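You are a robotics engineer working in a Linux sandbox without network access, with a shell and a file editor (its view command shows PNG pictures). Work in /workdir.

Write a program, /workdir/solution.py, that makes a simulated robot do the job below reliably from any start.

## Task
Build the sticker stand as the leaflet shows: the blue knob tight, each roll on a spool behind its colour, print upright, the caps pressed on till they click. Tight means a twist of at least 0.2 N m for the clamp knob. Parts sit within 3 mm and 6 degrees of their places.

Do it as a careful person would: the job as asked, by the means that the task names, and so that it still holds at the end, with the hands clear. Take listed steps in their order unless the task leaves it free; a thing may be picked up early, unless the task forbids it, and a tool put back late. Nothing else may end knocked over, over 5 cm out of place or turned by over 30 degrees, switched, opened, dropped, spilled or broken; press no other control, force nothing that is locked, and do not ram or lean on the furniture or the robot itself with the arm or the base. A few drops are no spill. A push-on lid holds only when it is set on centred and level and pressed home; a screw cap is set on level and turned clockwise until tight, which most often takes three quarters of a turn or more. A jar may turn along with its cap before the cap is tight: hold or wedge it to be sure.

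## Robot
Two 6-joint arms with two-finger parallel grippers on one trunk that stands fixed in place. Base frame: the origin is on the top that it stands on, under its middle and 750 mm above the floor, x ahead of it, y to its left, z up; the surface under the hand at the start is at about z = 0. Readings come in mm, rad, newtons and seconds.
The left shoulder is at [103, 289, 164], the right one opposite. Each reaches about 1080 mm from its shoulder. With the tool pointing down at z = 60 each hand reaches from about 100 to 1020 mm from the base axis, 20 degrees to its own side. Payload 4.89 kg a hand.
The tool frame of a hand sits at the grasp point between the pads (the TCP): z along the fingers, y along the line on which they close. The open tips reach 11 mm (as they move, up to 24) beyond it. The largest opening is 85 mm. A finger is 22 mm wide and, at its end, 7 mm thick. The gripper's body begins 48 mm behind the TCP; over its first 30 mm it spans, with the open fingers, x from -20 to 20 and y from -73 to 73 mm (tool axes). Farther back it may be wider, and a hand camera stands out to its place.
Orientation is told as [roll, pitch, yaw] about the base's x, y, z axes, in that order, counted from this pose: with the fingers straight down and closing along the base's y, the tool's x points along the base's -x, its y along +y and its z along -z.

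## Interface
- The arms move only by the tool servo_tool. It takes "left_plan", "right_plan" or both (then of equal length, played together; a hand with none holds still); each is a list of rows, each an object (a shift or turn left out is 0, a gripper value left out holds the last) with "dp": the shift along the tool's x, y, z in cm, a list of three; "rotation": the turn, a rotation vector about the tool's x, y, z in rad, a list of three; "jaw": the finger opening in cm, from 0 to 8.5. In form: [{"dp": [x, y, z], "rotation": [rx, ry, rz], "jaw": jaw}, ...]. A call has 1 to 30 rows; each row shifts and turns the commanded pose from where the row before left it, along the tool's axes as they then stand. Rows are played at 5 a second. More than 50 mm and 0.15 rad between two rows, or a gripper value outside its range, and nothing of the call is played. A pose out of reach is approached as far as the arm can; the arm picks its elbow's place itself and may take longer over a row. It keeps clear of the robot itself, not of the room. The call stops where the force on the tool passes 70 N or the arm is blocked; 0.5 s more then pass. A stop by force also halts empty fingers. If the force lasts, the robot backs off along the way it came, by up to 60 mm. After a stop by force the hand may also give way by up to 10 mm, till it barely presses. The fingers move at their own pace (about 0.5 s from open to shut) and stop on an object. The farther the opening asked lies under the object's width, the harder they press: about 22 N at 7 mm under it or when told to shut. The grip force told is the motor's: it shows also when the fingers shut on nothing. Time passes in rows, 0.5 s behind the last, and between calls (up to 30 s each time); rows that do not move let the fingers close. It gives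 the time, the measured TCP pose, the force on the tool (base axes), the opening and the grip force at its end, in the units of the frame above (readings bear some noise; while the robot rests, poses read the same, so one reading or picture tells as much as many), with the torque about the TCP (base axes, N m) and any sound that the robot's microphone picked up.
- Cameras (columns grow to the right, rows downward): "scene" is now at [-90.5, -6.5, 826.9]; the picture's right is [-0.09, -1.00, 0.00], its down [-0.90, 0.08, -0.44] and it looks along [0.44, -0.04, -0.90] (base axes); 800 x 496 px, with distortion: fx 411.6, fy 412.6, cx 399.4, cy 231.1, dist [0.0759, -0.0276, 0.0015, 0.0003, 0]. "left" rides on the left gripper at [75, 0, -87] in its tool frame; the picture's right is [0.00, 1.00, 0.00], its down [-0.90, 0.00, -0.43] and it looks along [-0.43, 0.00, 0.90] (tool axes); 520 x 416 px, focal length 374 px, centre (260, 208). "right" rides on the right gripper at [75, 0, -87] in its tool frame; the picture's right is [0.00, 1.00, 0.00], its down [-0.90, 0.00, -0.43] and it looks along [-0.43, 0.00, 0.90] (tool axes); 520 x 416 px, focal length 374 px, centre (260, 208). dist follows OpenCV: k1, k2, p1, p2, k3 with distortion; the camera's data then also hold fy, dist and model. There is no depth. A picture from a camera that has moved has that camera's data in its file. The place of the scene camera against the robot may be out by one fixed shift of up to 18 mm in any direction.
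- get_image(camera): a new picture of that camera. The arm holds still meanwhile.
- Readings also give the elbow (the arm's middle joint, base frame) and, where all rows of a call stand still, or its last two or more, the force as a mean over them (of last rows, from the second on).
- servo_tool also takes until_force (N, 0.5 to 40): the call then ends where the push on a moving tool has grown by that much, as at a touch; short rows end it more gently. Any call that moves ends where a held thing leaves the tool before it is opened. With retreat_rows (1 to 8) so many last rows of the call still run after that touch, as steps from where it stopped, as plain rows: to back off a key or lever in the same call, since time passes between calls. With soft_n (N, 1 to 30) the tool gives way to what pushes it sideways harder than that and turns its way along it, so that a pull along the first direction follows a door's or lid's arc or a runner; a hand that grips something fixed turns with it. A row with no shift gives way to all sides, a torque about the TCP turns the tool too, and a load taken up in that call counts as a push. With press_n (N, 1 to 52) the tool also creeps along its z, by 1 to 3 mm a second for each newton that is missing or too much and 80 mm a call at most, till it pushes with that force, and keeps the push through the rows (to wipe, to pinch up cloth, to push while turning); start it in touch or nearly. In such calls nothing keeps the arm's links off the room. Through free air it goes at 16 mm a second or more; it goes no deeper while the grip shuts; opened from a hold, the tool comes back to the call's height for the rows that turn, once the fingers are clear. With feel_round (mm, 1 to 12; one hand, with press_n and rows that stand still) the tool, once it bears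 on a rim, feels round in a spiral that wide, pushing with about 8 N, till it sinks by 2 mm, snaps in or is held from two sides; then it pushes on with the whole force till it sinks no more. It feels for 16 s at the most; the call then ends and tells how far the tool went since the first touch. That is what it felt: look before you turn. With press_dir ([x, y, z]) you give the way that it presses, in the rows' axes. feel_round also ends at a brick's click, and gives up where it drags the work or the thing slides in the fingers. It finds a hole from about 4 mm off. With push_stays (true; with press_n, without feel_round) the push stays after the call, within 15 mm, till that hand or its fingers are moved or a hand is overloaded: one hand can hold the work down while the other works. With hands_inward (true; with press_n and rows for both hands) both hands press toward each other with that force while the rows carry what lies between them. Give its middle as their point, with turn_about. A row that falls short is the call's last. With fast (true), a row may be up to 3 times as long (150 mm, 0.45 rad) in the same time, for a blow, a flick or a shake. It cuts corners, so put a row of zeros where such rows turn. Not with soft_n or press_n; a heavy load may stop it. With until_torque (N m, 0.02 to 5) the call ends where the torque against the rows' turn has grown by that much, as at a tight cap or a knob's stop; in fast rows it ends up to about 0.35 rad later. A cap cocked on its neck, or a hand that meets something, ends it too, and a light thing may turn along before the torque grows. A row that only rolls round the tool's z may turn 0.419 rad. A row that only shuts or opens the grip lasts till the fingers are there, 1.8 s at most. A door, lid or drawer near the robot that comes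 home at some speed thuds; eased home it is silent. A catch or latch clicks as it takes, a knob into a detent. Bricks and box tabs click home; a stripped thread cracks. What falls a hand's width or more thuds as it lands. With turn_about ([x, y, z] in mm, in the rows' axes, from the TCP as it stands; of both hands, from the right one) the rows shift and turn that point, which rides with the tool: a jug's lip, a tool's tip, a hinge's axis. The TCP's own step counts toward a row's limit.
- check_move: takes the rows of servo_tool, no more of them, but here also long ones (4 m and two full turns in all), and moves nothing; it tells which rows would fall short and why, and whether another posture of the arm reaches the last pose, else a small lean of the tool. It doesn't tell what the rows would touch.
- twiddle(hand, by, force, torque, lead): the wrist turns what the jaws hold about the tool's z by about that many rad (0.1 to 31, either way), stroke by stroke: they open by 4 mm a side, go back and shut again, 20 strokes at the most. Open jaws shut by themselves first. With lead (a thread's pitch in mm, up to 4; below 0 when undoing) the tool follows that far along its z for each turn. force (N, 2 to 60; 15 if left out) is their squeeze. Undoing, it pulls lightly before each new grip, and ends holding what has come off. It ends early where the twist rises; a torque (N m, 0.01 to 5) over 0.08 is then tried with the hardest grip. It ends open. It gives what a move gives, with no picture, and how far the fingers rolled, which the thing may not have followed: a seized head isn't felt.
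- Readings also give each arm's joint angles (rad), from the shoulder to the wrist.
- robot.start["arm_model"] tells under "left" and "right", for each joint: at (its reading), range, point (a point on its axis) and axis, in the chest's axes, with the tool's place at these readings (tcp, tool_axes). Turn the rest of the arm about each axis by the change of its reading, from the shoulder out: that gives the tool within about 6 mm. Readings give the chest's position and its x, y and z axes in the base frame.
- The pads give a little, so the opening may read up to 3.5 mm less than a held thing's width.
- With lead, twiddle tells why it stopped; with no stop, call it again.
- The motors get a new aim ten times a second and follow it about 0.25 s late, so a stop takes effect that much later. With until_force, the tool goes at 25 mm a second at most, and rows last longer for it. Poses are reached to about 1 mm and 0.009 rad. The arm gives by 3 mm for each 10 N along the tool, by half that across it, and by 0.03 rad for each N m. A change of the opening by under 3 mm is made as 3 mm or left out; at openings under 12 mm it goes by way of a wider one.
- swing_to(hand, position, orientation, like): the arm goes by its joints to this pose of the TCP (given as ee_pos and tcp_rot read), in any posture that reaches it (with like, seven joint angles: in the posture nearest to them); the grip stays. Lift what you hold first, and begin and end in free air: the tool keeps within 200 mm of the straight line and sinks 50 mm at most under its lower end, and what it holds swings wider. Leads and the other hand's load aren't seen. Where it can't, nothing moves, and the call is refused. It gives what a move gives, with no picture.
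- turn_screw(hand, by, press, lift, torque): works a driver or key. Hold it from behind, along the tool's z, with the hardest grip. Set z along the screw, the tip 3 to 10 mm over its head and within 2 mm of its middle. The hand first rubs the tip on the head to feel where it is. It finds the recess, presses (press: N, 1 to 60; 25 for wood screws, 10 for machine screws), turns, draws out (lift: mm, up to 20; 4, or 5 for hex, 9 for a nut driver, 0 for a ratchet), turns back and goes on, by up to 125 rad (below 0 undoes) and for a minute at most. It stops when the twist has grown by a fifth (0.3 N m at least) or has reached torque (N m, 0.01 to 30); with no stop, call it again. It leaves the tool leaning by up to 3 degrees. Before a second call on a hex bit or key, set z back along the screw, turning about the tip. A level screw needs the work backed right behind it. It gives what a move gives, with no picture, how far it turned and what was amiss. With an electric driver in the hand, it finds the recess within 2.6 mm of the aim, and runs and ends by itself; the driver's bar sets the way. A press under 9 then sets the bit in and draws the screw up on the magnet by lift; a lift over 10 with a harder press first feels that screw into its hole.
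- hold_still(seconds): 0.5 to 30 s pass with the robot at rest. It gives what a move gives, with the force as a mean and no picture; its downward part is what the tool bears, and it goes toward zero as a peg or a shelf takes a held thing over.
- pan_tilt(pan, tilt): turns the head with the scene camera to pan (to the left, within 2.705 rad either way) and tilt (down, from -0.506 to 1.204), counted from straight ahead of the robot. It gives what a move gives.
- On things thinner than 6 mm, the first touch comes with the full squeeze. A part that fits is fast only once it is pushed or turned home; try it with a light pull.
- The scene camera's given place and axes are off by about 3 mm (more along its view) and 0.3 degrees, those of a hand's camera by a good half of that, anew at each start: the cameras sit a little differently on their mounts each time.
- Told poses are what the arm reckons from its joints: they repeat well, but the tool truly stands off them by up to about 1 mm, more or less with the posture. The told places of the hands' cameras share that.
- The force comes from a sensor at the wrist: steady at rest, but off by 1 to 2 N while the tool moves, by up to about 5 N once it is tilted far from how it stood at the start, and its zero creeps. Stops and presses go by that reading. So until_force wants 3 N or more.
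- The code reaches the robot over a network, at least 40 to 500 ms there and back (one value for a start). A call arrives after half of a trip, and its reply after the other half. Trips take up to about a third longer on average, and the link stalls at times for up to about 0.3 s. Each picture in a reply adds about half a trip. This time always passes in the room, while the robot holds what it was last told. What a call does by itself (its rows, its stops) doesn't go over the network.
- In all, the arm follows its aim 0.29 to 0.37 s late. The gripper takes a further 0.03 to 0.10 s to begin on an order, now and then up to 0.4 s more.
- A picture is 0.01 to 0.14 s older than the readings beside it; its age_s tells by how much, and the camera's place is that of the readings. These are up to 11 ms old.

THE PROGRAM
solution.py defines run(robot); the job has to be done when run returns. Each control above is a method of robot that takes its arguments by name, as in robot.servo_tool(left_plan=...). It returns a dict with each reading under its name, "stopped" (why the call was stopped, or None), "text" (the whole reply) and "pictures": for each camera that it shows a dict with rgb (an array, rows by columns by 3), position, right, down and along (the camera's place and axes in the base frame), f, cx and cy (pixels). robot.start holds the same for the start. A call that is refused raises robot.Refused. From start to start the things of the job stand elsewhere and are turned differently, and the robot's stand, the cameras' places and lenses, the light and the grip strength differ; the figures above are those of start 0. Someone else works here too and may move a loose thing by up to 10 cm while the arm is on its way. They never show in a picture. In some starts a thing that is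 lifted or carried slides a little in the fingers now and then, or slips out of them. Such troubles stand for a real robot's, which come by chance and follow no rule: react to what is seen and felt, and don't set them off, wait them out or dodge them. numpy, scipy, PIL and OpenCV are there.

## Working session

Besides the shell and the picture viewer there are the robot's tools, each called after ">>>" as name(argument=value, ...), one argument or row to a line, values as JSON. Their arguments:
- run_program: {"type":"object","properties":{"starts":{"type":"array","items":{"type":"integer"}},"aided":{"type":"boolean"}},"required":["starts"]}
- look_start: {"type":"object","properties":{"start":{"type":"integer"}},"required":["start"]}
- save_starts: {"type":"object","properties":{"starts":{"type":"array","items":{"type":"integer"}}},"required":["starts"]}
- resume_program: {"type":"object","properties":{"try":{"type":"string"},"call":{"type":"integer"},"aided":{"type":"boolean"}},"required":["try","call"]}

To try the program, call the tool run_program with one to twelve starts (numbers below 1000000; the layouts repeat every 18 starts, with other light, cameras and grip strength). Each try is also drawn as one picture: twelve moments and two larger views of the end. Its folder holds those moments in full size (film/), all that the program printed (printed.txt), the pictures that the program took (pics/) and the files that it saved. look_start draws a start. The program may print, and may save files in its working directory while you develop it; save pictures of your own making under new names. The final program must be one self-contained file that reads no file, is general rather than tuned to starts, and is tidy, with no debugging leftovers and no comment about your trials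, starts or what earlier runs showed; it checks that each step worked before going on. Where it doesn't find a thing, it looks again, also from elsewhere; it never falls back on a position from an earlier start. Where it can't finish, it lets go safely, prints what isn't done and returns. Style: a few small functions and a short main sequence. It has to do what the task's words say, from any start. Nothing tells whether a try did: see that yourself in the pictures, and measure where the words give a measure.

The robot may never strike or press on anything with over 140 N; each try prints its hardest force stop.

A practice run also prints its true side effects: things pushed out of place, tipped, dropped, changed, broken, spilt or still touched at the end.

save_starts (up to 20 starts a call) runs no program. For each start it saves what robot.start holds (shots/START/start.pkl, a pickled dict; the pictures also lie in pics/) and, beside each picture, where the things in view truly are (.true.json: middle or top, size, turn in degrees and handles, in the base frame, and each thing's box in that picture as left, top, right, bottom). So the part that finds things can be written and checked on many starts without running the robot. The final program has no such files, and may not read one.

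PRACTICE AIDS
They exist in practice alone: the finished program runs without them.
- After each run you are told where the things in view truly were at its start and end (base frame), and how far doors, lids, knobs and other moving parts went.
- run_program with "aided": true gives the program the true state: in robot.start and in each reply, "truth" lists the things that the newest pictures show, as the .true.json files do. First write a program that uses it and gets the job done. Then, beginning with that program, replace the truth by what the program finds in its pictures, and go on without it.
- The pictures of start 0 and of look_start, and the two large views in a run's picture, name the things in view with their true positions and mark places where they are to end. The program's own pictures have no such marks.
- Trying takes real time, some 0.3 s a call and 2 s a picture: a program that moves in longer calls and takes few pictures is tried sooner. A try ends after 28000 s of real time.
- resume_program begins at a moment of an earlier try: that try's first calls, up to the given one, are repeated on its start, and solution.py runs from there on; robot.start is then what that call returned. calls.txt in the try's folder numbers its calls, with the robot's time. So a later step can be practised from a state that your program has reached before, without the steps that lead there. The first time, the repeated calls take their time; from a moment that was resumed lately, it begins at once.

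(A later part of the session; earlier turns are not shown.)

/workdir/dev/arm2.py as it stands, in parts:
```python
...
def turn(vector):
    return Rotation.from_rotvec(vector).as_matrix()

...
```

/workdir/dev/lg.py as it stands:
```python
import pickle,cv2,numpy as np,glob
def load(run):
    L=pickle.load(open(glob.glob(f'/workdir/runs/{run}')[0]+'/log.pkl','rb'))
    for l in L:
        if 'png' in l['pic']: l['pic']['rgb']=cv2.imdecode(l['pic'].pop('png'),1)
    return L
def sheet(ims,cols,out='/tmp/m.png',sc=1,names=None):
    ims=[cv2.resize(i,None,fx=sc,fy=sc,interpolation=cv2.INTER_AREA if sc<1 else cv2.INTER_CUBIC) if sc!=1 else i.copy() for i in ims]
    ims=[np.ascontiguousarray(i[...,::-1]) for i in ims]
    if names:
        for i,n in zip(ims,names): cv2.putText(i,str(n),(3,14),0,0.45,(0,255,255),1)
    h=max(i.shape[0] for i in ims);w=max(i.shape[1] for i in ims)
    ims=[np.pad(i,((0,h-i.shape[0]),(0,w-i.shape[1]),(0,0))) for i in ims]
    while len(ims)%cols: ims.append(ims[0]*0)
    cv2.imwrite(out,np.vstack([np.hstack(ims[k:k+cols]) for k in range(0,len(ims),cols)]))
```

```bash
cd /workdir; python3 - <<'E'
import sys; sys.path.insert(0,'dev')
from lg import *
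from scipy.spatial.transform import Rotation as Rot
np.set_printoptions(precision=2,suppress=True,linewidth=200)
DOWN=np.diag([-1.,1,-1]); turn=lambda v:Rot.from_rotvec(v).as_matrix()
axes=lambda p: turn([0,0,p[5]])@turn([p[3],p[4],0])@DOWN
for s in (0,1,2,12):
    d=pickle.load(open(f'shots/{s}/start.pkl','rb'))
    for side in ('right','left'):
        p=d['pictures'][side]; R=Rot.from_euler('xyz',d[side+'_tcp_rot']).as_matrix()@DOWN
        print(s,side,R.T@(p['position']-d[side+'_ee_pos']),1000*R.T@p['along'],1000*R.T@p['right'],np.array(d['arm_model'][side]['tcp'])+d['chest position']-d[side+'_ee_pos'])
L=load('013_start22')
for i,l in enumerate(L[:62]):
    p=l['pic']; R=axes(l['pose'])
    if l['tag'].split()[0] in('calib','held','seated','around','gripped'): print(i,l['tag'],l['pose'][:3],1000*l['pose'][3:],'|',R.T@(p['position']-l['pose'][:3]),1000*R.T@p['along'],'|',p['position'],1000*p['along'],1000*p['right'],p['age_s'])
E
```

```text
0 right [ 74.5  -0.1 -87.9] [-431.     0.1  902.3] [   1.6 1000.     0.6] [ 0.   0.  -0.4]
0 left [ 76.1   -0.52 -86.3 ] [-430.7     1.67  902.5 ] [   2.5 1000.    -0.7] [ 0.  -0.1  0. ]
1 right [ 75.3    0.65 -88.2 ] [-430.4    -1.04  902.6 ] [   0.8 1000.     1.5] [-0.1  0.   0.1]
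1 left [ 74.1   -0.92 -85.7 ] [-430.7     0.54  902.5 ] [   0.2 1000.    -0.5] [ 0.  -0.2 -0.3]
2 right [ 75.4  -0.1 -87.9] [-430.5   -0.8  902.6] [   0.2 1000.     1. ] [0.1 0.3 0.2]
2 left [ 74.63   0.78 -86.15] [-429.49    0.24  902.96] [  -0.2 1000.    -0.4] [ 0.1 -0.1  0.2]
12 right [ 75.12   0.28 -87.85] [-429.69   -0.63  903.06] [   0.1 1000.     0.8] [ 0.  -0.2 -0.1]
12 left [ 74.7   -0.75 -86.4 ] [-430.5    -0.46  902.6 ] [  -1. 1000.    0.] [ 0.  -0.3  0.2]
1 calib [288.4 -90.6 131. ] [ 2.    5.   -5.01] | [ 75.44   0.6  -87.72] [-429.52    0.12  903.07] | [213.4 -89.8 219.1] [ 425.    -0.2 -905.2] [   6.3 1000.     2.7] 0.042
2 calib [297.8 -90.3 130.6] [   0.    0. 1300.] | [ 74.63   0.04 -87.9 ] [-430.46    0.47  902.7 ] | [ 277.8 -162.2  218.5] [ 114.7  414.9 -902.7] [-963.3  268.3    0.9] 0.026
3 calib [297.9 -90.2 130. ] [   -5.     0. -1297.] | [ 75.37   0.06 -87.9 ] [-429.79   -1.1   902.92] | [278.  -17.5 217.9] [ 110.8 -415.3 -902.9] [963.  269.6  -5.8] 0.051
7 around bar [110.5 -62.5  25.9] [  -0.    4. 1537.] | [ 74.6    0.09 -87.8 ] [-431.94    0.47  901.98] | [ 107.9 -136.7  114. ] [  14.   428.1 -903.7] [-999.4   34.3    0.8] 0.036
8 gripped bar [110.4 -62.7  25.9] [  -0.    2. 1537.] | [ 74.42  -0.01 -87.95] [-431.33    0.61  902.24] | [ 107.9 -136.9  114. ] [  13.9  429.3 -903.1] [-999.4   34.4    1. ] 0.048
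9 held bar [265.5 -90.6  74.1] [   3.    2. 1564.] | [ 74.58   0.16 -87.95] [-431.19    0.91  902.25] | [ 265.1 -165.   162.2] [  -0.7  429.4 -903.1] [-1000.      7.2     4.3] 0.037
10 seated bar [265.2 -90.5  45.8] [   3.    2. 1564.] | [ 74.58  -0.04 -87.85] [-430.89    1.11  902.35] | [ 265.  -164.9  133.8] [  -0.9  429.1 -903.2] [-1000.      7.2     4.3] 0.023
14 around knob [199.3 245.3  34.7] [-2.  2.  5.] | [ 75.27   0.5  -87.95] [-428.8     0.07  903.45] | [124.2 245.6 122.8] [ 427.     0.4 -904.3] [  -3.8 1000.    -1.3] 0.033
17 around knob [207.1 334.1  35.3] [-2. -4. -0.] | [ 74.85   0.42 -87.7 ] [-428.59    0.71  903.52] | [131.9 334.7 122.7] [ 432.2   -1.1 -901.8] [   0.6 1000.    -0.9] 0.039
18 gripped knob [207.1 334.1  35.5] [-2. -4. -0.] | [ 74.85   0.42 -87.6 ] [-428.79    1.01  903.32] | [131.9 334.7 122.8] [ 432.4   -0.8 -901.6] [   0.5 1000.    -0.7] 0.027
19 held knob [264.7 -90.6  74.9] [-3.  0.  0.] | [ 75.1    0.54 -87.8 ] [-428.5     1.01  903.5 ] | [189.6 -89.8 162.7] [ 428.5   -1.7 -903.5] [   0.5 1000.    -1.7] 0.047
20 seated knob [264.7 -90.4  65.2] [-3.  0.  0.] | [ 75.5    0.54 -88.1 ] [-428.9    -0.09  903.4 ] | [189.2 -89.6 153.3] [ 428.9   -2.8 -903.4] [   1.3 1000.    -2.5] 0.031
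24 around spool [359.9 150.5  49.5] [0. 0. 2.] | [ 75.5    0.15 -88.  ] [-428.7     0.74  903.5 ] | [284.4 150.5 137.5] [ 428.7    1.6 -903.5] [  -0.7 1000.     1.5] 0.04
25 gripped spool [359.9 150.5  49.5] [0. 0. 2.] | [ 75.5    0.15 -87.9 ] [-428.8     0.44  903.4 ] | [284.4 150.5 137.4] [ 428.8    1.3 -903.4] [  -0.8 1000.     1.1] 0.035
26 held spool [ 353.7 -190.6  130.6] [2. 0. 2.] | [ 75.1    0.93 -88.1 ] [-428.9    -0.56  903.4 ] | [ 278.6 -190.   218.7] [ 428.9    2.1 -903.4] [  -0.9 1000.     1.9] 0.046
27 seated spool [ 354.8 -189.8   64.5] [0. 0. 2.] | [ 75.3    0.45 -87.8 ] [-428.8     1.14  903.5 ] | [ 279.5 -189.5  152.3] [ 428.8    2.  -903.5] [  -1.  1000.     1.7] 0.05
31 around spool [235.7 155.2  49.9] [ 2.  2. -0.] | [ 75.28   0.58 -87.55] [-429.91   -0.61  902.84] | [160.6 155.6 137.6] [ 428.1    1.2 -903.7] [   1.3 1000.     2. ] 0.035
32 gripped spool [235.7 155.1  49.9] [0. 2. 0.] | [ 75.28   0.5  -87.65] [-429.81    0.3   902.94] | [160.6 155.6 137.7] [ 428.     0.3 -903.8] [   1.4 1000.     1.1] 0.031
33 held spool [355.5 -90.6 130.7] [ 2.  2. -0.] | [ 75.48   0.38 -87.95] [-430.11   -0.01  902.74] | [280.2 -90.4 218.8] [ 428.3    1.8 -903.6] [   1.4 1000.     2.7] 0.052
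34 seated spool [355.4 -90.4  64.6] [ 2.  2. -0.] | [ 75.68   0.58 -88.05] [-429.91   -0.51  902.84] | [279.9 -90.  152.8] [ 428.1    1.3 -903.7] [   1.2 1000.     2. ] 0.05
38 around spool [300.4 260.   49.1] [-4.   -4.    1.99] | [ 74.85   0.5  -88.1 ] [-428.08   -0.05  903.73] | [225.2 260.7 136.9] [ 431.7   -2.8 -902. ] [  -1.6 1000.    -3.9] 0.028
39 gripped spool [300.3 260.   49.3] [-4.   -4.    1.99] | [ 74.75   0.4  -88.  ] [-428.28    0.15  903.73] | [225.2 260.6 137. ] [ 431.9   -2.6 -902. ] [  -1.5 1000.    -3.7] 0.05
40 held spool [355.2   9.7 130.9] [-4.   -4.    1.99] | [ 75.35   0.5  -88.  ] [-428.18    0.15  903.73] | [279.5  10.4 218.6] [ 431.8   -2.6 -902. ] [  -1.6 1000.    -3.7] 0.028
41 seated spool [355.4  10.1  64.4] [-4.   -4.    3.99] | [ 74.85   0.25 -87.8 ] [-427.88   -0.11  903.83] | [280.2  10.4 151.9] [ 431.5   -2.  -902.1] [  -1.9 1000.    -3.1] 0.029
44 calib [288.3 -90.3 130.5] [-4.    4.    0.01] | [ 74.64  -0.74 -85.8 ] [-430.81    0.41  902.49] | [214.  -90.7 216.6] [ 427.2   -3.2 -904.2] [   0.2 1000.    -3.5] 0.04
45 calib [297.9 -90.3 129.9] [  -4.      3.   1300.01] | [ 75.53  -1.   -86.57] [-430.65    3.06  902.51] | [ 278.4 -163.   216.7] [ 115.   412.2 -903.8] [-963.7  266.8   -0.9] 0.024
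46 calib [298.1 -90.3 129.9] [   -3.     2. -1299.] | [ 74.26   0.25 -86.55] [-429.75   -1.64  902.95] | [278.7 -18.8 216.6] [ 110.7 -413.4 -903.8] [963.1 269.1  -5.2] 0.026
50 around roll [ 351.3 -408.2   42.2] [  0.   0. 797.] | [ 75.19  -1.32 -86.3 ] [-428.98    1.95  903.3 ] | [ 299.7 -462.9  128.5] [ 298.4  308.2 -903.3] [-715.6  698.6    2. ] 0.04
51 gripped roll [ 351.4 -408.3   42.7] [  0.   2. 797.] | [ 75.43  -1.25 -86.05] [-430.92    1.24  902.34] | [ 299.7 -463.   128.9] [ 299.   307.8 -903.2] [-715.7  698.5    1.1] 0.028
52 held roll [355.6   9.6 122.2] [2. 0. 0.] | [ 74.6   -0.73 -86.4 ] [-428.8    -0.21  903.4 ] | [281.    8.7 208.6] [ 428.8    1.6 -903.4] [   0.9 1000.     2.2] 0.024
53 seated roll [355.    9.8  61.4] [2. 0. 0.] | [ 74.4   -0.63 -86.3 ] [-428.8    -0.41  903.4 ] | [280.6   9.  147.7] [ 428.8    1.4 -903.4] [   1.  1000.     2.1] 0.039
57 around roll [ 285.1 -325.4   42.4] [-2. -0.  2.] | [ 74.3   -0.62 -86.1 ] [-428.4     0.65  903.5 ] | [ 210.8 -326.   128.5] [ 428.4   -0.3 -903.5] [  -1.4 1000.    -1. ] 0.028
58 gripped roll [ 285.1 -325.3   42.8] [-2. -0.  2.] | [ 74.4   -0.62 -86.2 ] [-428.4     0.45  903.5 ] | [ 210.7 -325.9  129. ] [ 428.4   -0.5 -903.5] [  -1.4 1000.    -1.1] 0.029
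59 held roll [355.2 -89.4 123.6] [-2. -0.  2.] | [ 74.4   -0.82 -86.4 ] [-428.6     0.85  903.5 ] | [280.8 -90.2 210. ] [ 428.6   -0.1 -903.5] [  -1.4 1000.    -0.7] 0.037
60 seated roll [354.9 -89.7  61.6] [-2. -0.  2.] | [ 74.2   -0.82 -86.5 ] [-428.8     0.75  903.4 ] | [280.7 -90.5 148.1] [ 428.8   -0.2 -903.4] [  -1.6 1000.    -0.9] 0.042
```

```bash
cd /workdir; cat > dev/see.py <<'E'
import cv2
import numpy as np
from scipy.ndimage import map_coordinates
from scipy.optimize import least_squares
from scipy.spatial.transform import Rotation

DOWN = np.diag([-1., 1., -1.])
UP = np.array([0., 0., 1.])

def turn(vector):
    return Rotation.from_rotvec(vector).as_matrix()

def frame(position=(0, 0, 0), axes=np.eye(3)):
    matrix = np.eye(4)
    matrix[:3, :3], matrix[:3, 3] = axes, position
    return matrix

def nudged(place, change):
    return frame(place[:3, 3] + change[:3], turn(change[3:6]) @ place[:3, :3])

def apply(place, points):
    return np.asarray(points, float) @ place[:3, :3].T + place[:3, 3]

def inverse(place):
    return np.linalg.inv(place)

def tool_frame(pose):
    return frame(pose[:3], turn(pose[5] * UP) @ turn([pose[3], pose[4], 0]) @ DOWN)

def camera_frame(picture):
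    axes = np.transpose([picture['right'], picture['down'], picture['along']])
    return frame(picture['position'], Rotation.from_matrix(axes).as_matrix())

def tip_length(opening):
    return np.interp(opening, [22, 32, 56, 85], [24, 23.4, 19.8, 10.9])

def segment(start, end, spacing=4):
    start, end = np.array(start, float), np.array(end, float)
    length = np.linalg.norm(end - start)
    count = max(2, int(length / spacing))
    points = start + np.outer((np.arange(count) + 0.5) / count, end - start)
    return np.hstack([points, np.tile((end - start) / length, (count, 1))])

def ring(y, radius, z):
    angle = np.linspace(0, 2 * np.pi, int(12 + 1.2 * radius), endpoint=False)
    cos, sin = np.cos(angle), np.sin(angle)
    return np.column_stack([radius * cos, y + radius * sin, z + 0 * cos, -sin, cos, 0 * cos])

def rectangle(x, y, z, half_x, half_y):
    corners = [(x + i * half_x, y + j * half_y, z) for i, j in ((1, 1), (-1, 1), (-1, -1), (1, -1))]
    return np.vstack([segment(a, b) for a, b in zip(corners, corners[1:] + corners[:1])])

class Shape:
    def __init__(self, edges, drums=(), block=None):
        self.edges, self.drums, self.block = np.vstack(edges), drums, block

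    def contains(self, points, margin=-0.4):
        x, y, z = np.moveaxis(points, -1, 0)
        inside = np.zeros(x.shape, bool)
        for middle, radius, low, high in self.drums:
            inside |= (np.hypot(x, y - middle) < radius + margin) & (z > low - margin) & (z < high + margin)
        if self.block:
            half_x, half_y, height = self.block
            inside |= (abs(x) < half_x + margin) & (abs(y) < half_y + margin) & (z > -margin) & (z < height + margin)
        return inside

    def outline(self, eye):
        edges = [self.edges]
        for middle, radius, low, high in self.drums:
            distance = np.hypot(eye[0], eye[1] - middle)
            if high - low > 6 and distance > 1.5 * radius:
                for side in (-1, 1):
                    angle = np.arctan2(eye[1] - middle, eye[0]) + side * np.arccos(radius / distance)
                    x, y = radius * np.cos(angle), middle + radius * np.sin(angle)
                    edges.append(segment((x, y, low), (x, y, high)))
        edges = np.vstack(edges)
        rays = eye - edges[:, :3]
        rays /= np.linalg.norm(rays, axis=1, keepdims=True)
        along = edges[:, None, :3] + rays[:, None] * np.r_[1:8, 8:70:2][:, None]
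        return edges[~self.contains(along).any(1)]

POSTS = (-135, -53, 53, 135)
STAND = Shape([rectangle(-22, v, 20.3, 10, 35) for v in (-100, 0, 100)])
SHAPES = {
 'bar': Shape([rectangle(0, 0, 12, 11, 145), *(ring(y, 3.4, 12) for y in (-95, 0, 95)), *(ring(y, 3.5, 52) for y in POSTS)], [(y, 4, 12, 52) for y in POSTS], (11, 145, 12)),
 'knob': Shape([ring(0, 15.5, 18), ring(0, 15.7, 4), ring(0, 3, 18)], [(0, 10, 0, 4), (0, 15.7, 4, 18)]),
 'spool': Shape([ring(0, 38, 0), ring(0, 38, 3.5), ring(0, 11, 47), ring(0, 4.3, 47)], [(0, 38, 0, 3.5), (0, 12, 3.5, 46)]),
 'roll': Shape([ring(0, 28, 0), ring(0, 28, 40), ring(0, 12.5, 40), ring(0, 14.5, 40)], [(0, 28, 0, 40)]),
 'cap': Shape([ring(0, 20, 0), ring(0, 20, 2), ring(0, 10.5, 21)], [(0, 20, 0, 2), (0, 10.7, 2, 21)]),
}

class View:
    def __init__(self, picture, tool, opening, mount):
        self.tool, self.opening = tool, opening
        self.camera = camera_frame(picture) @ mount
        self.focal, self.centre = picture['f'], np.array([picture['cx'], picture['cy']]) - 0.5
        self.rgb = cv2.GaussianBlur(picture['rgb'].astype(np.float32), (0, 0), 0.8)
        slope = cv2.Sobel(self.rgb, -1, 1, 0) + 1j * cv2.Sobel(self.rgb, -1, 0, 1)
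        energy = (abs(slope) ** 2).sum(2)
        self.grain = np.sqrt(np.median(energy)) / 8
        self.field = (slope ** 2).sum(2) / (energy + 8 * np.median(energy) + 200)
        self.last = np.array(self.rgb.shape[1::-1]) - 1

    def project(self, points, camera=None):
        local = apply(inverse(self.camera if camera is None else camera), points)
        return local[..., :2] / np.maximum(local[..., 2:], 1) * self.focal + self.centre

    def on_plane(self, pixels, z):
        flat = (np.asarray(pixels, float) - self.centre) / self.focal
        rays = np.concatenate([flat, np.ones_like(flat[..., :1])], -1) @ self.camera[:3, :3].T
        return self.camera[:3, 3] + rays * (z - self.camera[2, 3]) / rays[..., 2:]

    def shows(self, points):
        pixels = self.project(points)
        clear = ((pixels > 4) & (pixels < self.last - 4)).all(-1)
        eye, local = apply(inverse(self.tool), self.camera[:3, 3]), apply(inverse(self.tool), points)
        for x in (12, 0, -12):
            share = (eye[0] - x) / np.maximum(eye[0] - local[..., 0], 1e-6)
            crossing = eye + share[..., None] * (local - eye)
            aside, behind = abs(crossing[..., 1]) - self.opening / 2, tip_length(self.opening) + 1.5 - crossing[..., 2]
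            clear &= ~((share < 1) & (behind > 0) & (aside > -1) & (aside < 11 + 0.8 * behind))
        return clear

    def outline(self, shape, place):
        edges = shape.outline(apply(inverse(place), self.camera[:3, 3]))
        points = apply(place, edges[:, :3])
        shown = self.shows(points)
        edges, points = edges[shown], points[shown]
        along = (self.project(apply(place, edges[:, :3] + 0.1 * edges[:, 3:])) - self.project(points)) @ [1, 1j]
        return edges[:, :3], points, 1j * along / (abs(along) + 1e-9)

    def at(self, image, points):
        pixels = np.clip(np.rint(self.project(points)).astype(int), 0, self.last)
        return image[pixels[..., 1], pixels[..., 0]]

    def scores(self, shape, place, shifts=np.zeros((1, 3))):
        _, points, normals = self.outline(shape, place)
        return (self.at(self.field, points + shifts[:, None]) / (normals ** 2 + 1e-9)).real.sum(1) / max(len(points), 25)

    def edges(self, shape, place, reach):
        local, points, normals = self.outline(shape, place)
        normals = np.column_stack([normals.real, normals.imag])
        steps = np.arange(-reach - 2, reach + 2.01, 0.25)
        line = self.project(points)[:, None] + normals[:, None] * steps[:, None]
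        colours = np.stack([map_coordinates(self.rgb[..., c], [line[..., 1], line[..., 0]], order=1, mode='nearest') for c in range(3)], -1)
        contrast, steps, line = np.linalg.norm(colours[:, 4:] - colours[:, :-4], axis=-1), steps[2:-2], line[:, 2:-2]
        peak = np.zeros(contrast.shape, bool)
        peak[:, 1:-1] = (contrast[:, 1:-1] >= contrast[:, :-2]) & (contrast[:, 1:-1] > contrast[:, 2:]) & (abs(steps[1:-1]) <= reach)
        best = (peak * np.sqrt(contrast) * np.exp(-0.5 * (steps / reach) ** 2)).argmax(1)
        strength = (contrast * peak)[np.arange(len(best)), best]
        weight = np.clip(contrast - 0.7 * strength[:, None], 0, None) * (abs(steps - steps[best, None]) < 1.3) + 1e-9
        found = (line * weight[..., None]).sum(1) / weight.sum(1)[:, None]
        good = strength > 2 + 2 * self.grain
        return local[good], found[good], normals[good]

def search(views, shape, place, reach, step):
    span = np.arange(-reach, reach + step / 2, step)
    shifts = np.stack(np.meshgrid(span, span, [0.]), -1).reshape(-1, 3)
    scores = np.mean([view.scores(shape, place, shifts) for view in views], 0)
    return scores.max(), frame(shifts[scores.argmax()]) @ place

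def refine(views, shape, place, spread, reaches=(4, 3, 2, 1.5)):
    spread, guess = np.array(spread, float), np.zeros(len(spread))
    cameras = [view.camera for view in views]
    def mount(change):
        return nudged(np.eye(4), change[6:]) if len(change) > 6 else np.eye(4)
    for reach in reaches:
        seen = [view.edges(shape, nudged(place, guess * spread), reach) for view in views]
        def misses(trial):
            moved, fix = nudged(place, trial * spread), mount(trial * spread)
            errors = np.concatenate([((view.project(apply(moved, local), camera @ fix) - found) * normals).sum(1)
                                     for view, camera, (local, found, normals) in zip(views, cameras, seen)])
            scale = reach / 4
            return np.r_[np.sign(errors) * np.sqrt(np.log1p((errors / scale) ** 2)), trial]
        guess = least_squares(misses, guess, diff_step=None, max_nfev=20).x
        for view, camera in zip(views, cameras):
            view.camera = camera @ mount(guess * spread)
    place = nudged(place, guess * spread)
    return np.mean([view.scores(shape, place)[0] for view in views]), place, mount(guess * spread)
E
cat > dev/tst.py <<'E'
import sys; sys.path.insert(0,'/workdir/dev')
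from lg import *
from see import *
np.set_printoptions(precision=2,suppress=True,linewidth=200)
HEIGHT={'bar':52,'knob':18,'spool':47,'roll':40,'cap':21}
def told_mount(L,side):
    Ms=np.array([inverse(tool_frame(l['pose']))@camera_frame(l['pic']) for l in L if l['side']==side])
    return frame(np.median(Ms[:,:3,3],0),Rotation.from_matrix(Ms[:,:3,:3]).mean().as_matrix())
def view(l,told,mount): return View(l['pic'],camera_frame(l['pic'])@inverse(told),l['w'],mount)
def prep(run):
    L=load(run); out={}
    for side in ('right','left'):
        told=told_mount(L,side)
        ls=[l for l in L if l['side']==side][:4]
        b=[t for t in ls[0]['truth'] if 'base' in t['name']][0]['centre']
        vs=[view(l,told,np.eye(4)) for l in ls]
        sc,pl,m=refine(vs,STAND,frame([b[0],b[1],0]),[3,3,0,0,0,.02,2,2,2,.005,.005,.005],(8,6,4,3,2,1.5))
        out[side]=(told,m,pl,sc,b)
    for l in L: l['view']=lambda l=l: view(l,*out[l['side']][:2])
    return L,out
def kind_of(name):
    for k,n in (('bar','guide bar'),('knob','knob'),('spool','spool'),('roll','sticker roll'),('cap','cap')):
        if n in name: return k
def true_place(t):
    k=kind_of(t['name']); c=t['centre']
    return frame([c[0],c[1],c[2]-26 if k=='bar' else t['foot_top_z'][0]],turn([0,0,np.radians(t['yaw']+90) if k=='bar' else 0]))
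def overlay(v,shape,place,raw,half=None,sc=4,gamma=0.6):
    _,P,_=v.outline(shape,place); uv=v.project(P)
    c=(uv.max(0)+uv.min(0))/2; half=half or int((uv.max(0)-uv.min(0)).max()/2+8); sc=200/half
    x0,y0=c-half
    M=np.array([[sc,0,-x0*sc],[0,sc,-y0*sc]])
    im=cv2.warpAffine(raw,M,(400,400),flags=cv2.INTER_CUBIC); im=(255*(im/255.)**gamma).astype(np.uint8)
    for q in uv@M[:,:2].T+M[:,2]: cv2.circle(im,(int(round(q[0])),int(round(q[1]))),1,(255,0,255),-1)
    return im[::-1,::-1]
if __name__=='__main__':
    for run in sorted(glob.glob('/workdir/runs/01[23]*')):
        L,out=prep(run.split('/')[-1])
        for side,(told,m,pl,sc,b) in out.items():
            print(run[-7:],side[0],'fix',m[:3,3],1000*Rotation.from_matrix(m[:3,:3]).as_rotvec(),'true mount',(told@m)[:3,3],'stand',pl[:2,3]-b[:2],round(pl[1,0]*1000,1),round(sc,2))
E
time python3 dev/tst.py
```

```text
_start1 r fix [ 0.69 -1.88  3.69] [-3.09 -2.58  1.23] true mount [ 75.39   1.17 -83.96] stand [-0.3   0.86] -0.1 0.94
_start1 l fix [-0.71 -0.12 -1.53] [-1.01  4.37 -2.97] true mount [ 74.83  -1.29 -87.38] stand [ 0.79 -1.38] 8.6 0.95
start12 r fix [-0.89 -1.55  1.52] [-1.73  1.15 -0.08] true mount [ 75.73  -0.57 -85.94] stand [ 0.   -0.06] -1.0 0.91
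start12 l fix [-2.07  1.43 -1.93] [ 4.68 -2.81 -1.22] true mount [ 74.05  -2.77 -88.64] stand [ 1.1  -0.74] 4.1 0.91
start20 r fix [ 2.05 -0.39  1.21] [-2.05  0.39 -2.08] true mount [ 75.36   2.23 -86.66] stand [-0.07  0.36] -1.7 0.96
start20 l fix [-0.03 -1.49 -3.72] [-0.68  2.4  -4.9 ] true mount [ 76.99   0.25 -88.87] stand [1.22 0.7 ] 0.1 0.91
start21 r fix [-1.52 -0.79  1.98] [-0.03 -4.39  0.94] true mount [ 74.66  -1.83 -85.98] stand [ 0.51 -0.59] -4.4 0.97
start21 l fix [-0.72  0.17 -2.58] [-0.69  1.81 -6.51] true mount [ 77.02  -0.68 -88.36] stand [-1.11 -0.05] 6.9 0.9
start22 r fix [ 1.14 -1.29  2.61] [ 0.94 -2.12 -1.96] true mount [ 75.27   1.54 -84.99] stand [-0.29  0.32] -0.2 0.97
start22 l fix [-0.35  0.25  2.5 ] [ 2.13  0.19 -0.13] true mount [ 73.05  -1.02 -84.15] stand [ 0.63 -1.13] -1.2 0.92
start23 r fix [ 0.5  -1.53  1.35] [-0.95  0.32 -1.6 ] true mount [ 75.63   0.9  -86.12] stand [0.31 1.02] 2.0 0.94
start23 l fix [-0.37  0.39  0.16] [-1.2   1.49 -0.88] true mount [ 74.03  -1.25 -86.17] stand [ 0.73 -1.66] 5.9 0.68
start24 r fix [ 2.7  -0.    1.73] [-1.47 -2.46  3.33] true mount [ 74.89   2.85 -86.38] stand [-0.26  0.76] -1.1 0.96
start24 l fix [ 1.16  0.61 -3.73] [ 4.79 -1.39  1.73] true mount [ 75.26   1.65 -89.93] stand [0.47 0.54] 0.1 0.92
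start25 r fix [-0.98 -0.9   2.54] [-4.1  -3.47  3.5 ] true mount [ 74.44  -1.28 -85.37] stand [ 0.24 -0.86] -5.8 0.97
start25 l fix [ 0.67 -0.77 -5.34] [ 3.05 -0.33 -1.54] true mount [ 79.13   0.67 -90.49] stand [-2.07 -0.44] 2.6 0.91
start26 r fix [ 0.31 -0.19  1.37] [-9.64  1.75 -1.47] true mount [ 74.28   0.65 -86.68] stand [0.16 0.21] -1.1 0.96
start26 l fix [-0.9   2.69 -4.77] [ 4.15  7.25 -4.73] true mount [ 74.9   -1.97 -91.55] stand [ 0.24 -1.3 ] 5.0 0.94
start27 r fix [ 0.21 -0.79  3.13] [-2.2  -2.16 -0.6 ] true mount [ 74.61  -0.24 -84.71] stand [-0.14 -0.89] -0.7 0.96
start27 l fix [ 0.88  2.4  -0.09] [ 4.29  0.61 -1.17] true mount [ 73.4    1.57 -87.46] stand [-1.33  1.03] 3.8 0.93
real	0m8.443s
user	0m7.637s
sys	0m0.912s
```

```bash
cd /workdir; cat > dev/t2.py <<'E'
from tst import *
L,out=prep(sys.argv[1])
ims=[];names=[]
for k in SHAPES:
    for tag in ('hover','gripped','held'):
        l=[l for l in L if l['tag']==tag+' '+k][-1]; v=l['view']()
        t=min([t for t in l['truth'] if kind_of(t['name'])==k],key=lambda t:np.linalg.norm(np.array(t['centre'])-l['pose'][:3]))
        p0=true_place(t)
        sc,p,_=refine([v],SHAPES[k],p0,[2,2,2,.01,.01,.02*(k=='bar')])
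        print(k,tag,round(sc,2),p[:3,3]-p0[:3,3],p[:2,2]*1000,'tool',apply(inverse(v.tool),p[:3,3]))
        ims.append(overlay(v,SHAPES[k],p,l['pic']['rgb'])); names.append(k+' '+tag)
sheet(ims,5,names=names,sc=0.9)
E
python3 dev/t2.py 013_start26
```

```text
bar hover 0.8 [0.22 0.05 0.68] [-1.36  5.23] tool [ -0.3    0.52 121.31]
bar gripped 0.83 [ 0.65 -0.21 -0.5 ] [-1.38 -0.55] tool [-0.55  0.31 26.8 ]
bar held 0.87 [ 0.73  0.27 -0.52] [-2.24  0.08] tool [-0.49  0.37 26.74]
knob hover 0.86 [ 1.35  0.49 -2.88] [-4.98  3.17] tool [ -0.63   0.25 125.22]
knob gripped 0.62 [ 2.94  0.65 -4.98] [17.66 -6.02] tool [-2.17  0.08 32.12]
knob held 0.69 [ 2.24  0.5  -3.74] [11.73 -2.47] tool [-1.79  0.52 31.27]
spool hover 0.84 [ 0.94  0.09 -3.01] [-9.43 -4.6 ] tool [ -0.59  -0.14 125.98]
spool gripped 0.64 [-0.03  0.53 -0.68] [  5.01 -25.29] tool [ 0.49  0.34 43.39]
spool held 0.6 [ 0.27  0.61 -1.04] [17.09 -2.25] tool [ 0.38  0.32 43.24]
roll hover 0.82 [ 1.78 -1.8  -1.39] [-9.58 -4.77] tool [ -2.39  -2.47 123.95]
roll gripped 0.44 [-0.07 -0.78  0.6 ] [-0.22  5.66] tool [-0.46  0.31 34.16]
roll held 0.42 [-0.65 -0.93  1.02] [-4.32 13.72] tool [ 0.1  -0.21 34.08]
cap hover 0.87 [ 0.54 -2.53 -0.59] [-35.28   3.5 ] tool [  1.41  -2.47 122.46]
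cap gripped 0.32 [-1.01  0.07  1.94] [-1.38 -9.18] tool [ 2.17  1.15 26.22]
cap held 0.72 [ 1.56 -1.37 -2.19] [-24.43  -3.12] tool [-0.07 -1.32 30.33]
```

View /tmp/m.png

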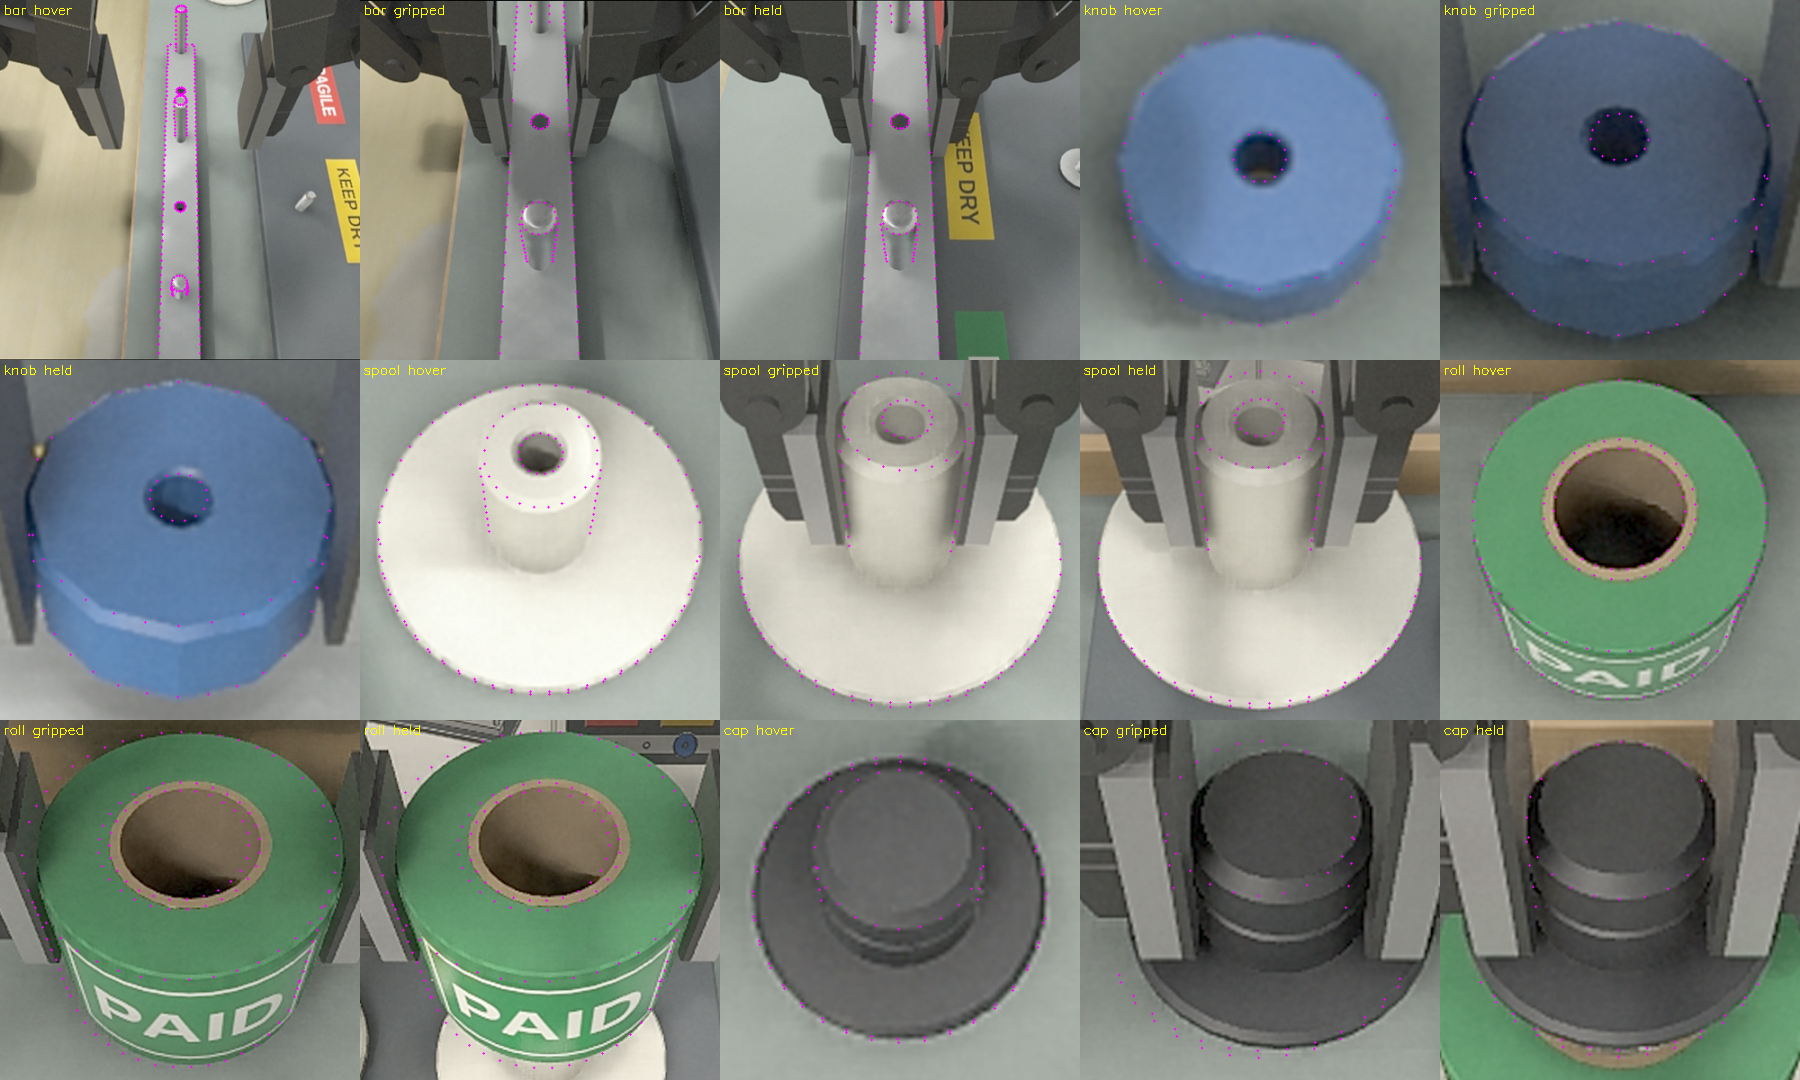

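```bash
cd /workdir; python3 - <<'E'
import sys; sys.path.insert(0,'dev')
from lg import *
L=load('013_start26'); ims=[]
for k,(x0,y0,w) in {'knob':(195,60,130),'spool':(150,50,220),'roll':(150,10,230),'cap':(195,80,130)}.items():
  for tag in ('around','held'):
    l=[l for l in L if l['tag']==tag+' '+k][-1]
    im=l['pic']['rgb'][::-1,::-1][y0:y0+w,x0:x0+w]
    im=cv2.resize(im,(450,450),interpolation=cv2.INTER_CUBIC).astype(float)
    im=(255*np.clip(im/np.percentile(im,99),0,1)**0.7).astype(np.uint8); ims.append(im)
sheet(ims,4)
E
```

```text
(no output)
```

View /tmp/m.png

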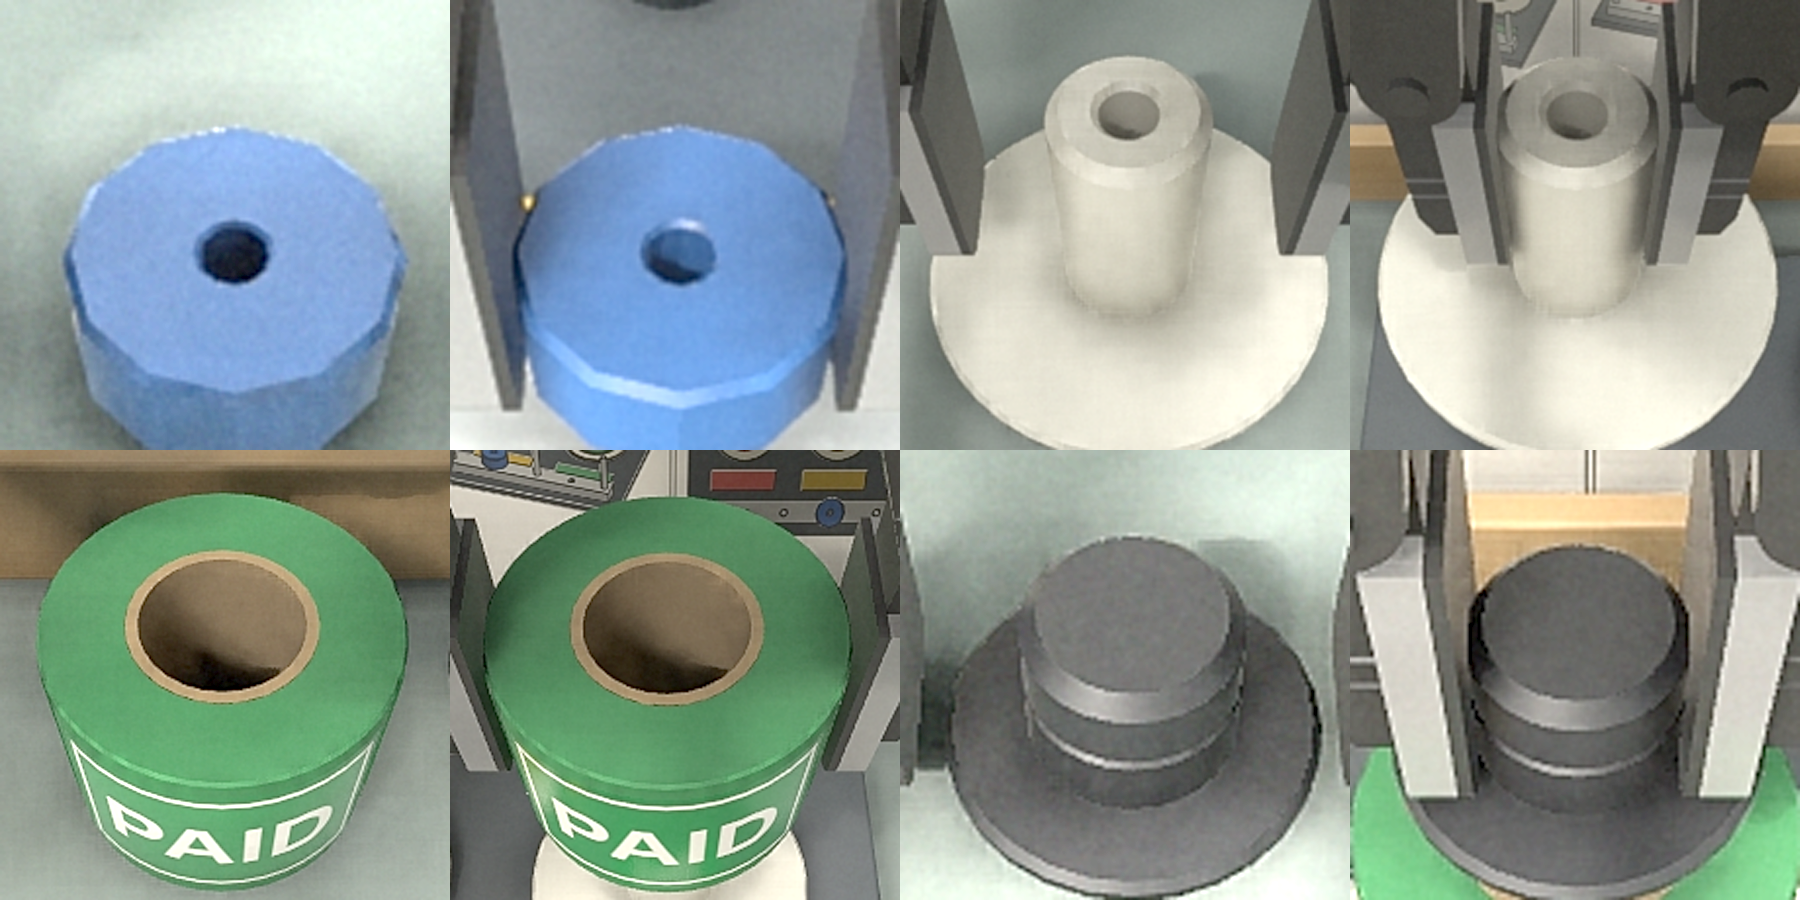

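```bash
cd /workdir; cat > dev/t3.py <<'E'
from tst import *
for run in sorted(glob.glob('/workdir/runs/01[23]*')):
    L=load(run.split('/')[-1])
    for side in ('right','left'):
        told=told_mount(L,side)
        ls=[l for l in L if l['side']==side][:4]
        b=[t for t in ls[0]['truth'] if 'base' in t['name']][0]['centre']
        vs=[view(l,told,np.eye(4)) for l in ls]
        # each view alone, fully free: where does it put the stand
        o=[]
        for v in vs:
            sc,p=search([v],STAND,frame([b[0],b[1],0]),5,0.7)
            sc,p,_=refine([v],STAND,p,[3,3,3,.002,.002,.02]); o.append(f"{apply(p,[-22,0,20])-[b[0]-22,b[1],20]} {p[1,0]*1000:5.1f} {sc:.2f}")
        print(run[-2:],side[0],' | '.join(o))
E
python3 dev/t3.py; python3 - <<'E'
import sys; sys.path.insert(0,'dev')
from lg import *
L=load('013_start26'); ls=[l for l in L if l['side']=='left'][:4]
sheet([l['pic']['rgb'][::-1,::-1] for l in ls],4,sc=0.8)
E
```

```text
t1 r [0.37 1.23 3.91]   1.2 0.92 | [-0.63  0.66  3.65]   2.1 0.94 | [-0.26  0.18  4.19]   1.0 0.96 | [-0.64  1.57  4.2 ]   2.8 0.93
t1 l [ 0.51 -2.66 -1.42]   5.9 0.95 | [ 1.24 -1.85 -1.36]   4.9 0.91 | [ 1.12 -0.95 -1.38]   4.0 0.96 | [ 0.86 -2.36 -1.54]   3.9 0.95
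12 r [0.85 0.48 1.9 ]  -0.5 0.91 | [0.48 0.59 1.79]  -1.6 0.90 | [-0.5   0.55  1.81]  -2.3 0.93 | [ 0.69 -0.04  2.28]  -1.2 0.91
12 l [ 1.4   2.25 -1.13]   2.4 0.91 | [ 1.6   2.03 -2.05]   3.8 0.88 | [-1.43  0.06 -1.16]   3.4 0.93 | [ 3.68 -0.33 -0.98]   4.6 0.93
20 r [-0.47 -1.87  1.48]  -3.6 0.94 | [-0.6  -1.63  1.03]  -4.2 0.97 | [ 1.79 -0.77  0.93]  -3.9 0.97 | [-2.25  0.39  0.92]  -3.3 0.96
20 l [ 2.41 -0.4  -3.35]  -4.0 0.91 | [ 4.2   0.03 -3.19]  -5.6 0.87 | [ 2.33  3.18 -2.27]  -5.9 0.93 | [ 1.56 -1.93 -2.27]  -5.4 0.93
21 r [1.25 2.76 2.16]  -4.0 0.96 | [0.37 2.07 2.16]  -2.2 0.98 | [-1.85  0.02  1.84]  -2.9 0.98 | [2.77 0.29 2.14]  -0.6 0.97
21 l [-1.52 -0.39 -2.43]  -0.9 0.91 | [-0.33  0.16 -2.42]   0.4 0.86 | [-1.3   0.77 -2.47]  -0.2 0.93 | [-0.45 -0.95 -2.51]   1.1 0.90
22 r [1.16 0.05 2.84]  -2.0 0.96 | [-0.   -0.26  2.71]  -1.5 0.97 | [0.41 0.21 3.68]  -1.9 0.98 | [-0.87 -0.01  3.63]  -1.2 0.97
22 l [ 1.11 -0.81  2.68]  -0.7 0.92 | [-0.26 -0.82  2.18]  -1.6 0.89 | [ 0.07 -1.92  2.98]  -1.7 0.94 | [ 0.7  -0.04  3.  ]  -1.4 0.94
23 r [1.41 0.32 1.99]   0.7 0.91 | [1.06 0.31 1.5 ]   0.9 0.94 | [0.95 1.21 2.25]   0.0 0.95 | [-0.07  0.36  2.05]   0.4 0.93
23 l [-0.13 -2.08  0.5 ]   3.9 0.77 | [ 0.05 -1.83 -0.12]   6.3 0.47 | [ 0.49 -2.35 -0.19]   4.1 0.78 | [ 0.64 -1.14 -0.13]   4.4 0.73
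24 r [-0.83 -0.85  1.86]   2.8 0.94 | [-1.06 -1.31  1.13]   3.2 0.97 | [ 1.55 -1.23  1.87]   2.6 0.97 | [-2.78  1.34  1.58]   3.2 0.96
24 l [ 1.65  0.   -3.36]   2.6 0.92 | [ 2.57 -0.27 -3.28]   2.0 0.90 | [ 1.71  1.79 -2.22]   2.0 0.94 | [ 0.01 -1.29 -2.32]   2.6 0.93
25 r [-0.49  1.65  3.07]  -3.1 0.95 | [-0.85  0.98  2.29]  -1.3 0.97 | [-1.59 -1.25  2.17]  -1.8 0.98 | [1.58 0.64 2.07]  -0.4 0.97
25 l [-0.15 -1.08 -5.27]   1.7 0.94 | [ 1.8  -0.82 -4.78]   1.4 0.89 | [-0.59  2.45 -3.91]   1.0 0.95 | [-1.76 -2.61 -4.05]   1.9 0.95
26 r [-3.29 -0.82  1.27]  -2.6 0.94 | [-1.86 -0.44 -0.25]  -3.0 0.97 | [ 0.25 -2.06  0.02]  -3.1 0.98 | [-1.    2.06 -0.08]  -3.5 0.96
26 l [-0.85 -3.6  -5.22]  -0.7 0.94 | [ 0.75 -2.03 -5.16]  -1.9 0.92 | [ 0.9  -1.2  -5.24]  -2.8 0.96 | [-0.29 -1.86 -4.56]  -1.7 0.96
27 r [-0.22 -0.24  3.49]  -1.6 0.94 | [-1.12 -0.5   2.82]  -0.5 0.97 | [-0.65 -1.89  2.98]  -0.3 0.97 | [-0.23  0.38  3.27]  -0.3 0.96
27 l [-2.11 -0.2   0.4 ]   2.0 0.92 | [-2.61 -0.04 -0.81]   2.7 0.90 | [-0.83 -0.84  0.11]   2.3 0.95 | [-2.69  2.19  0.18]   2.3 0.93
```

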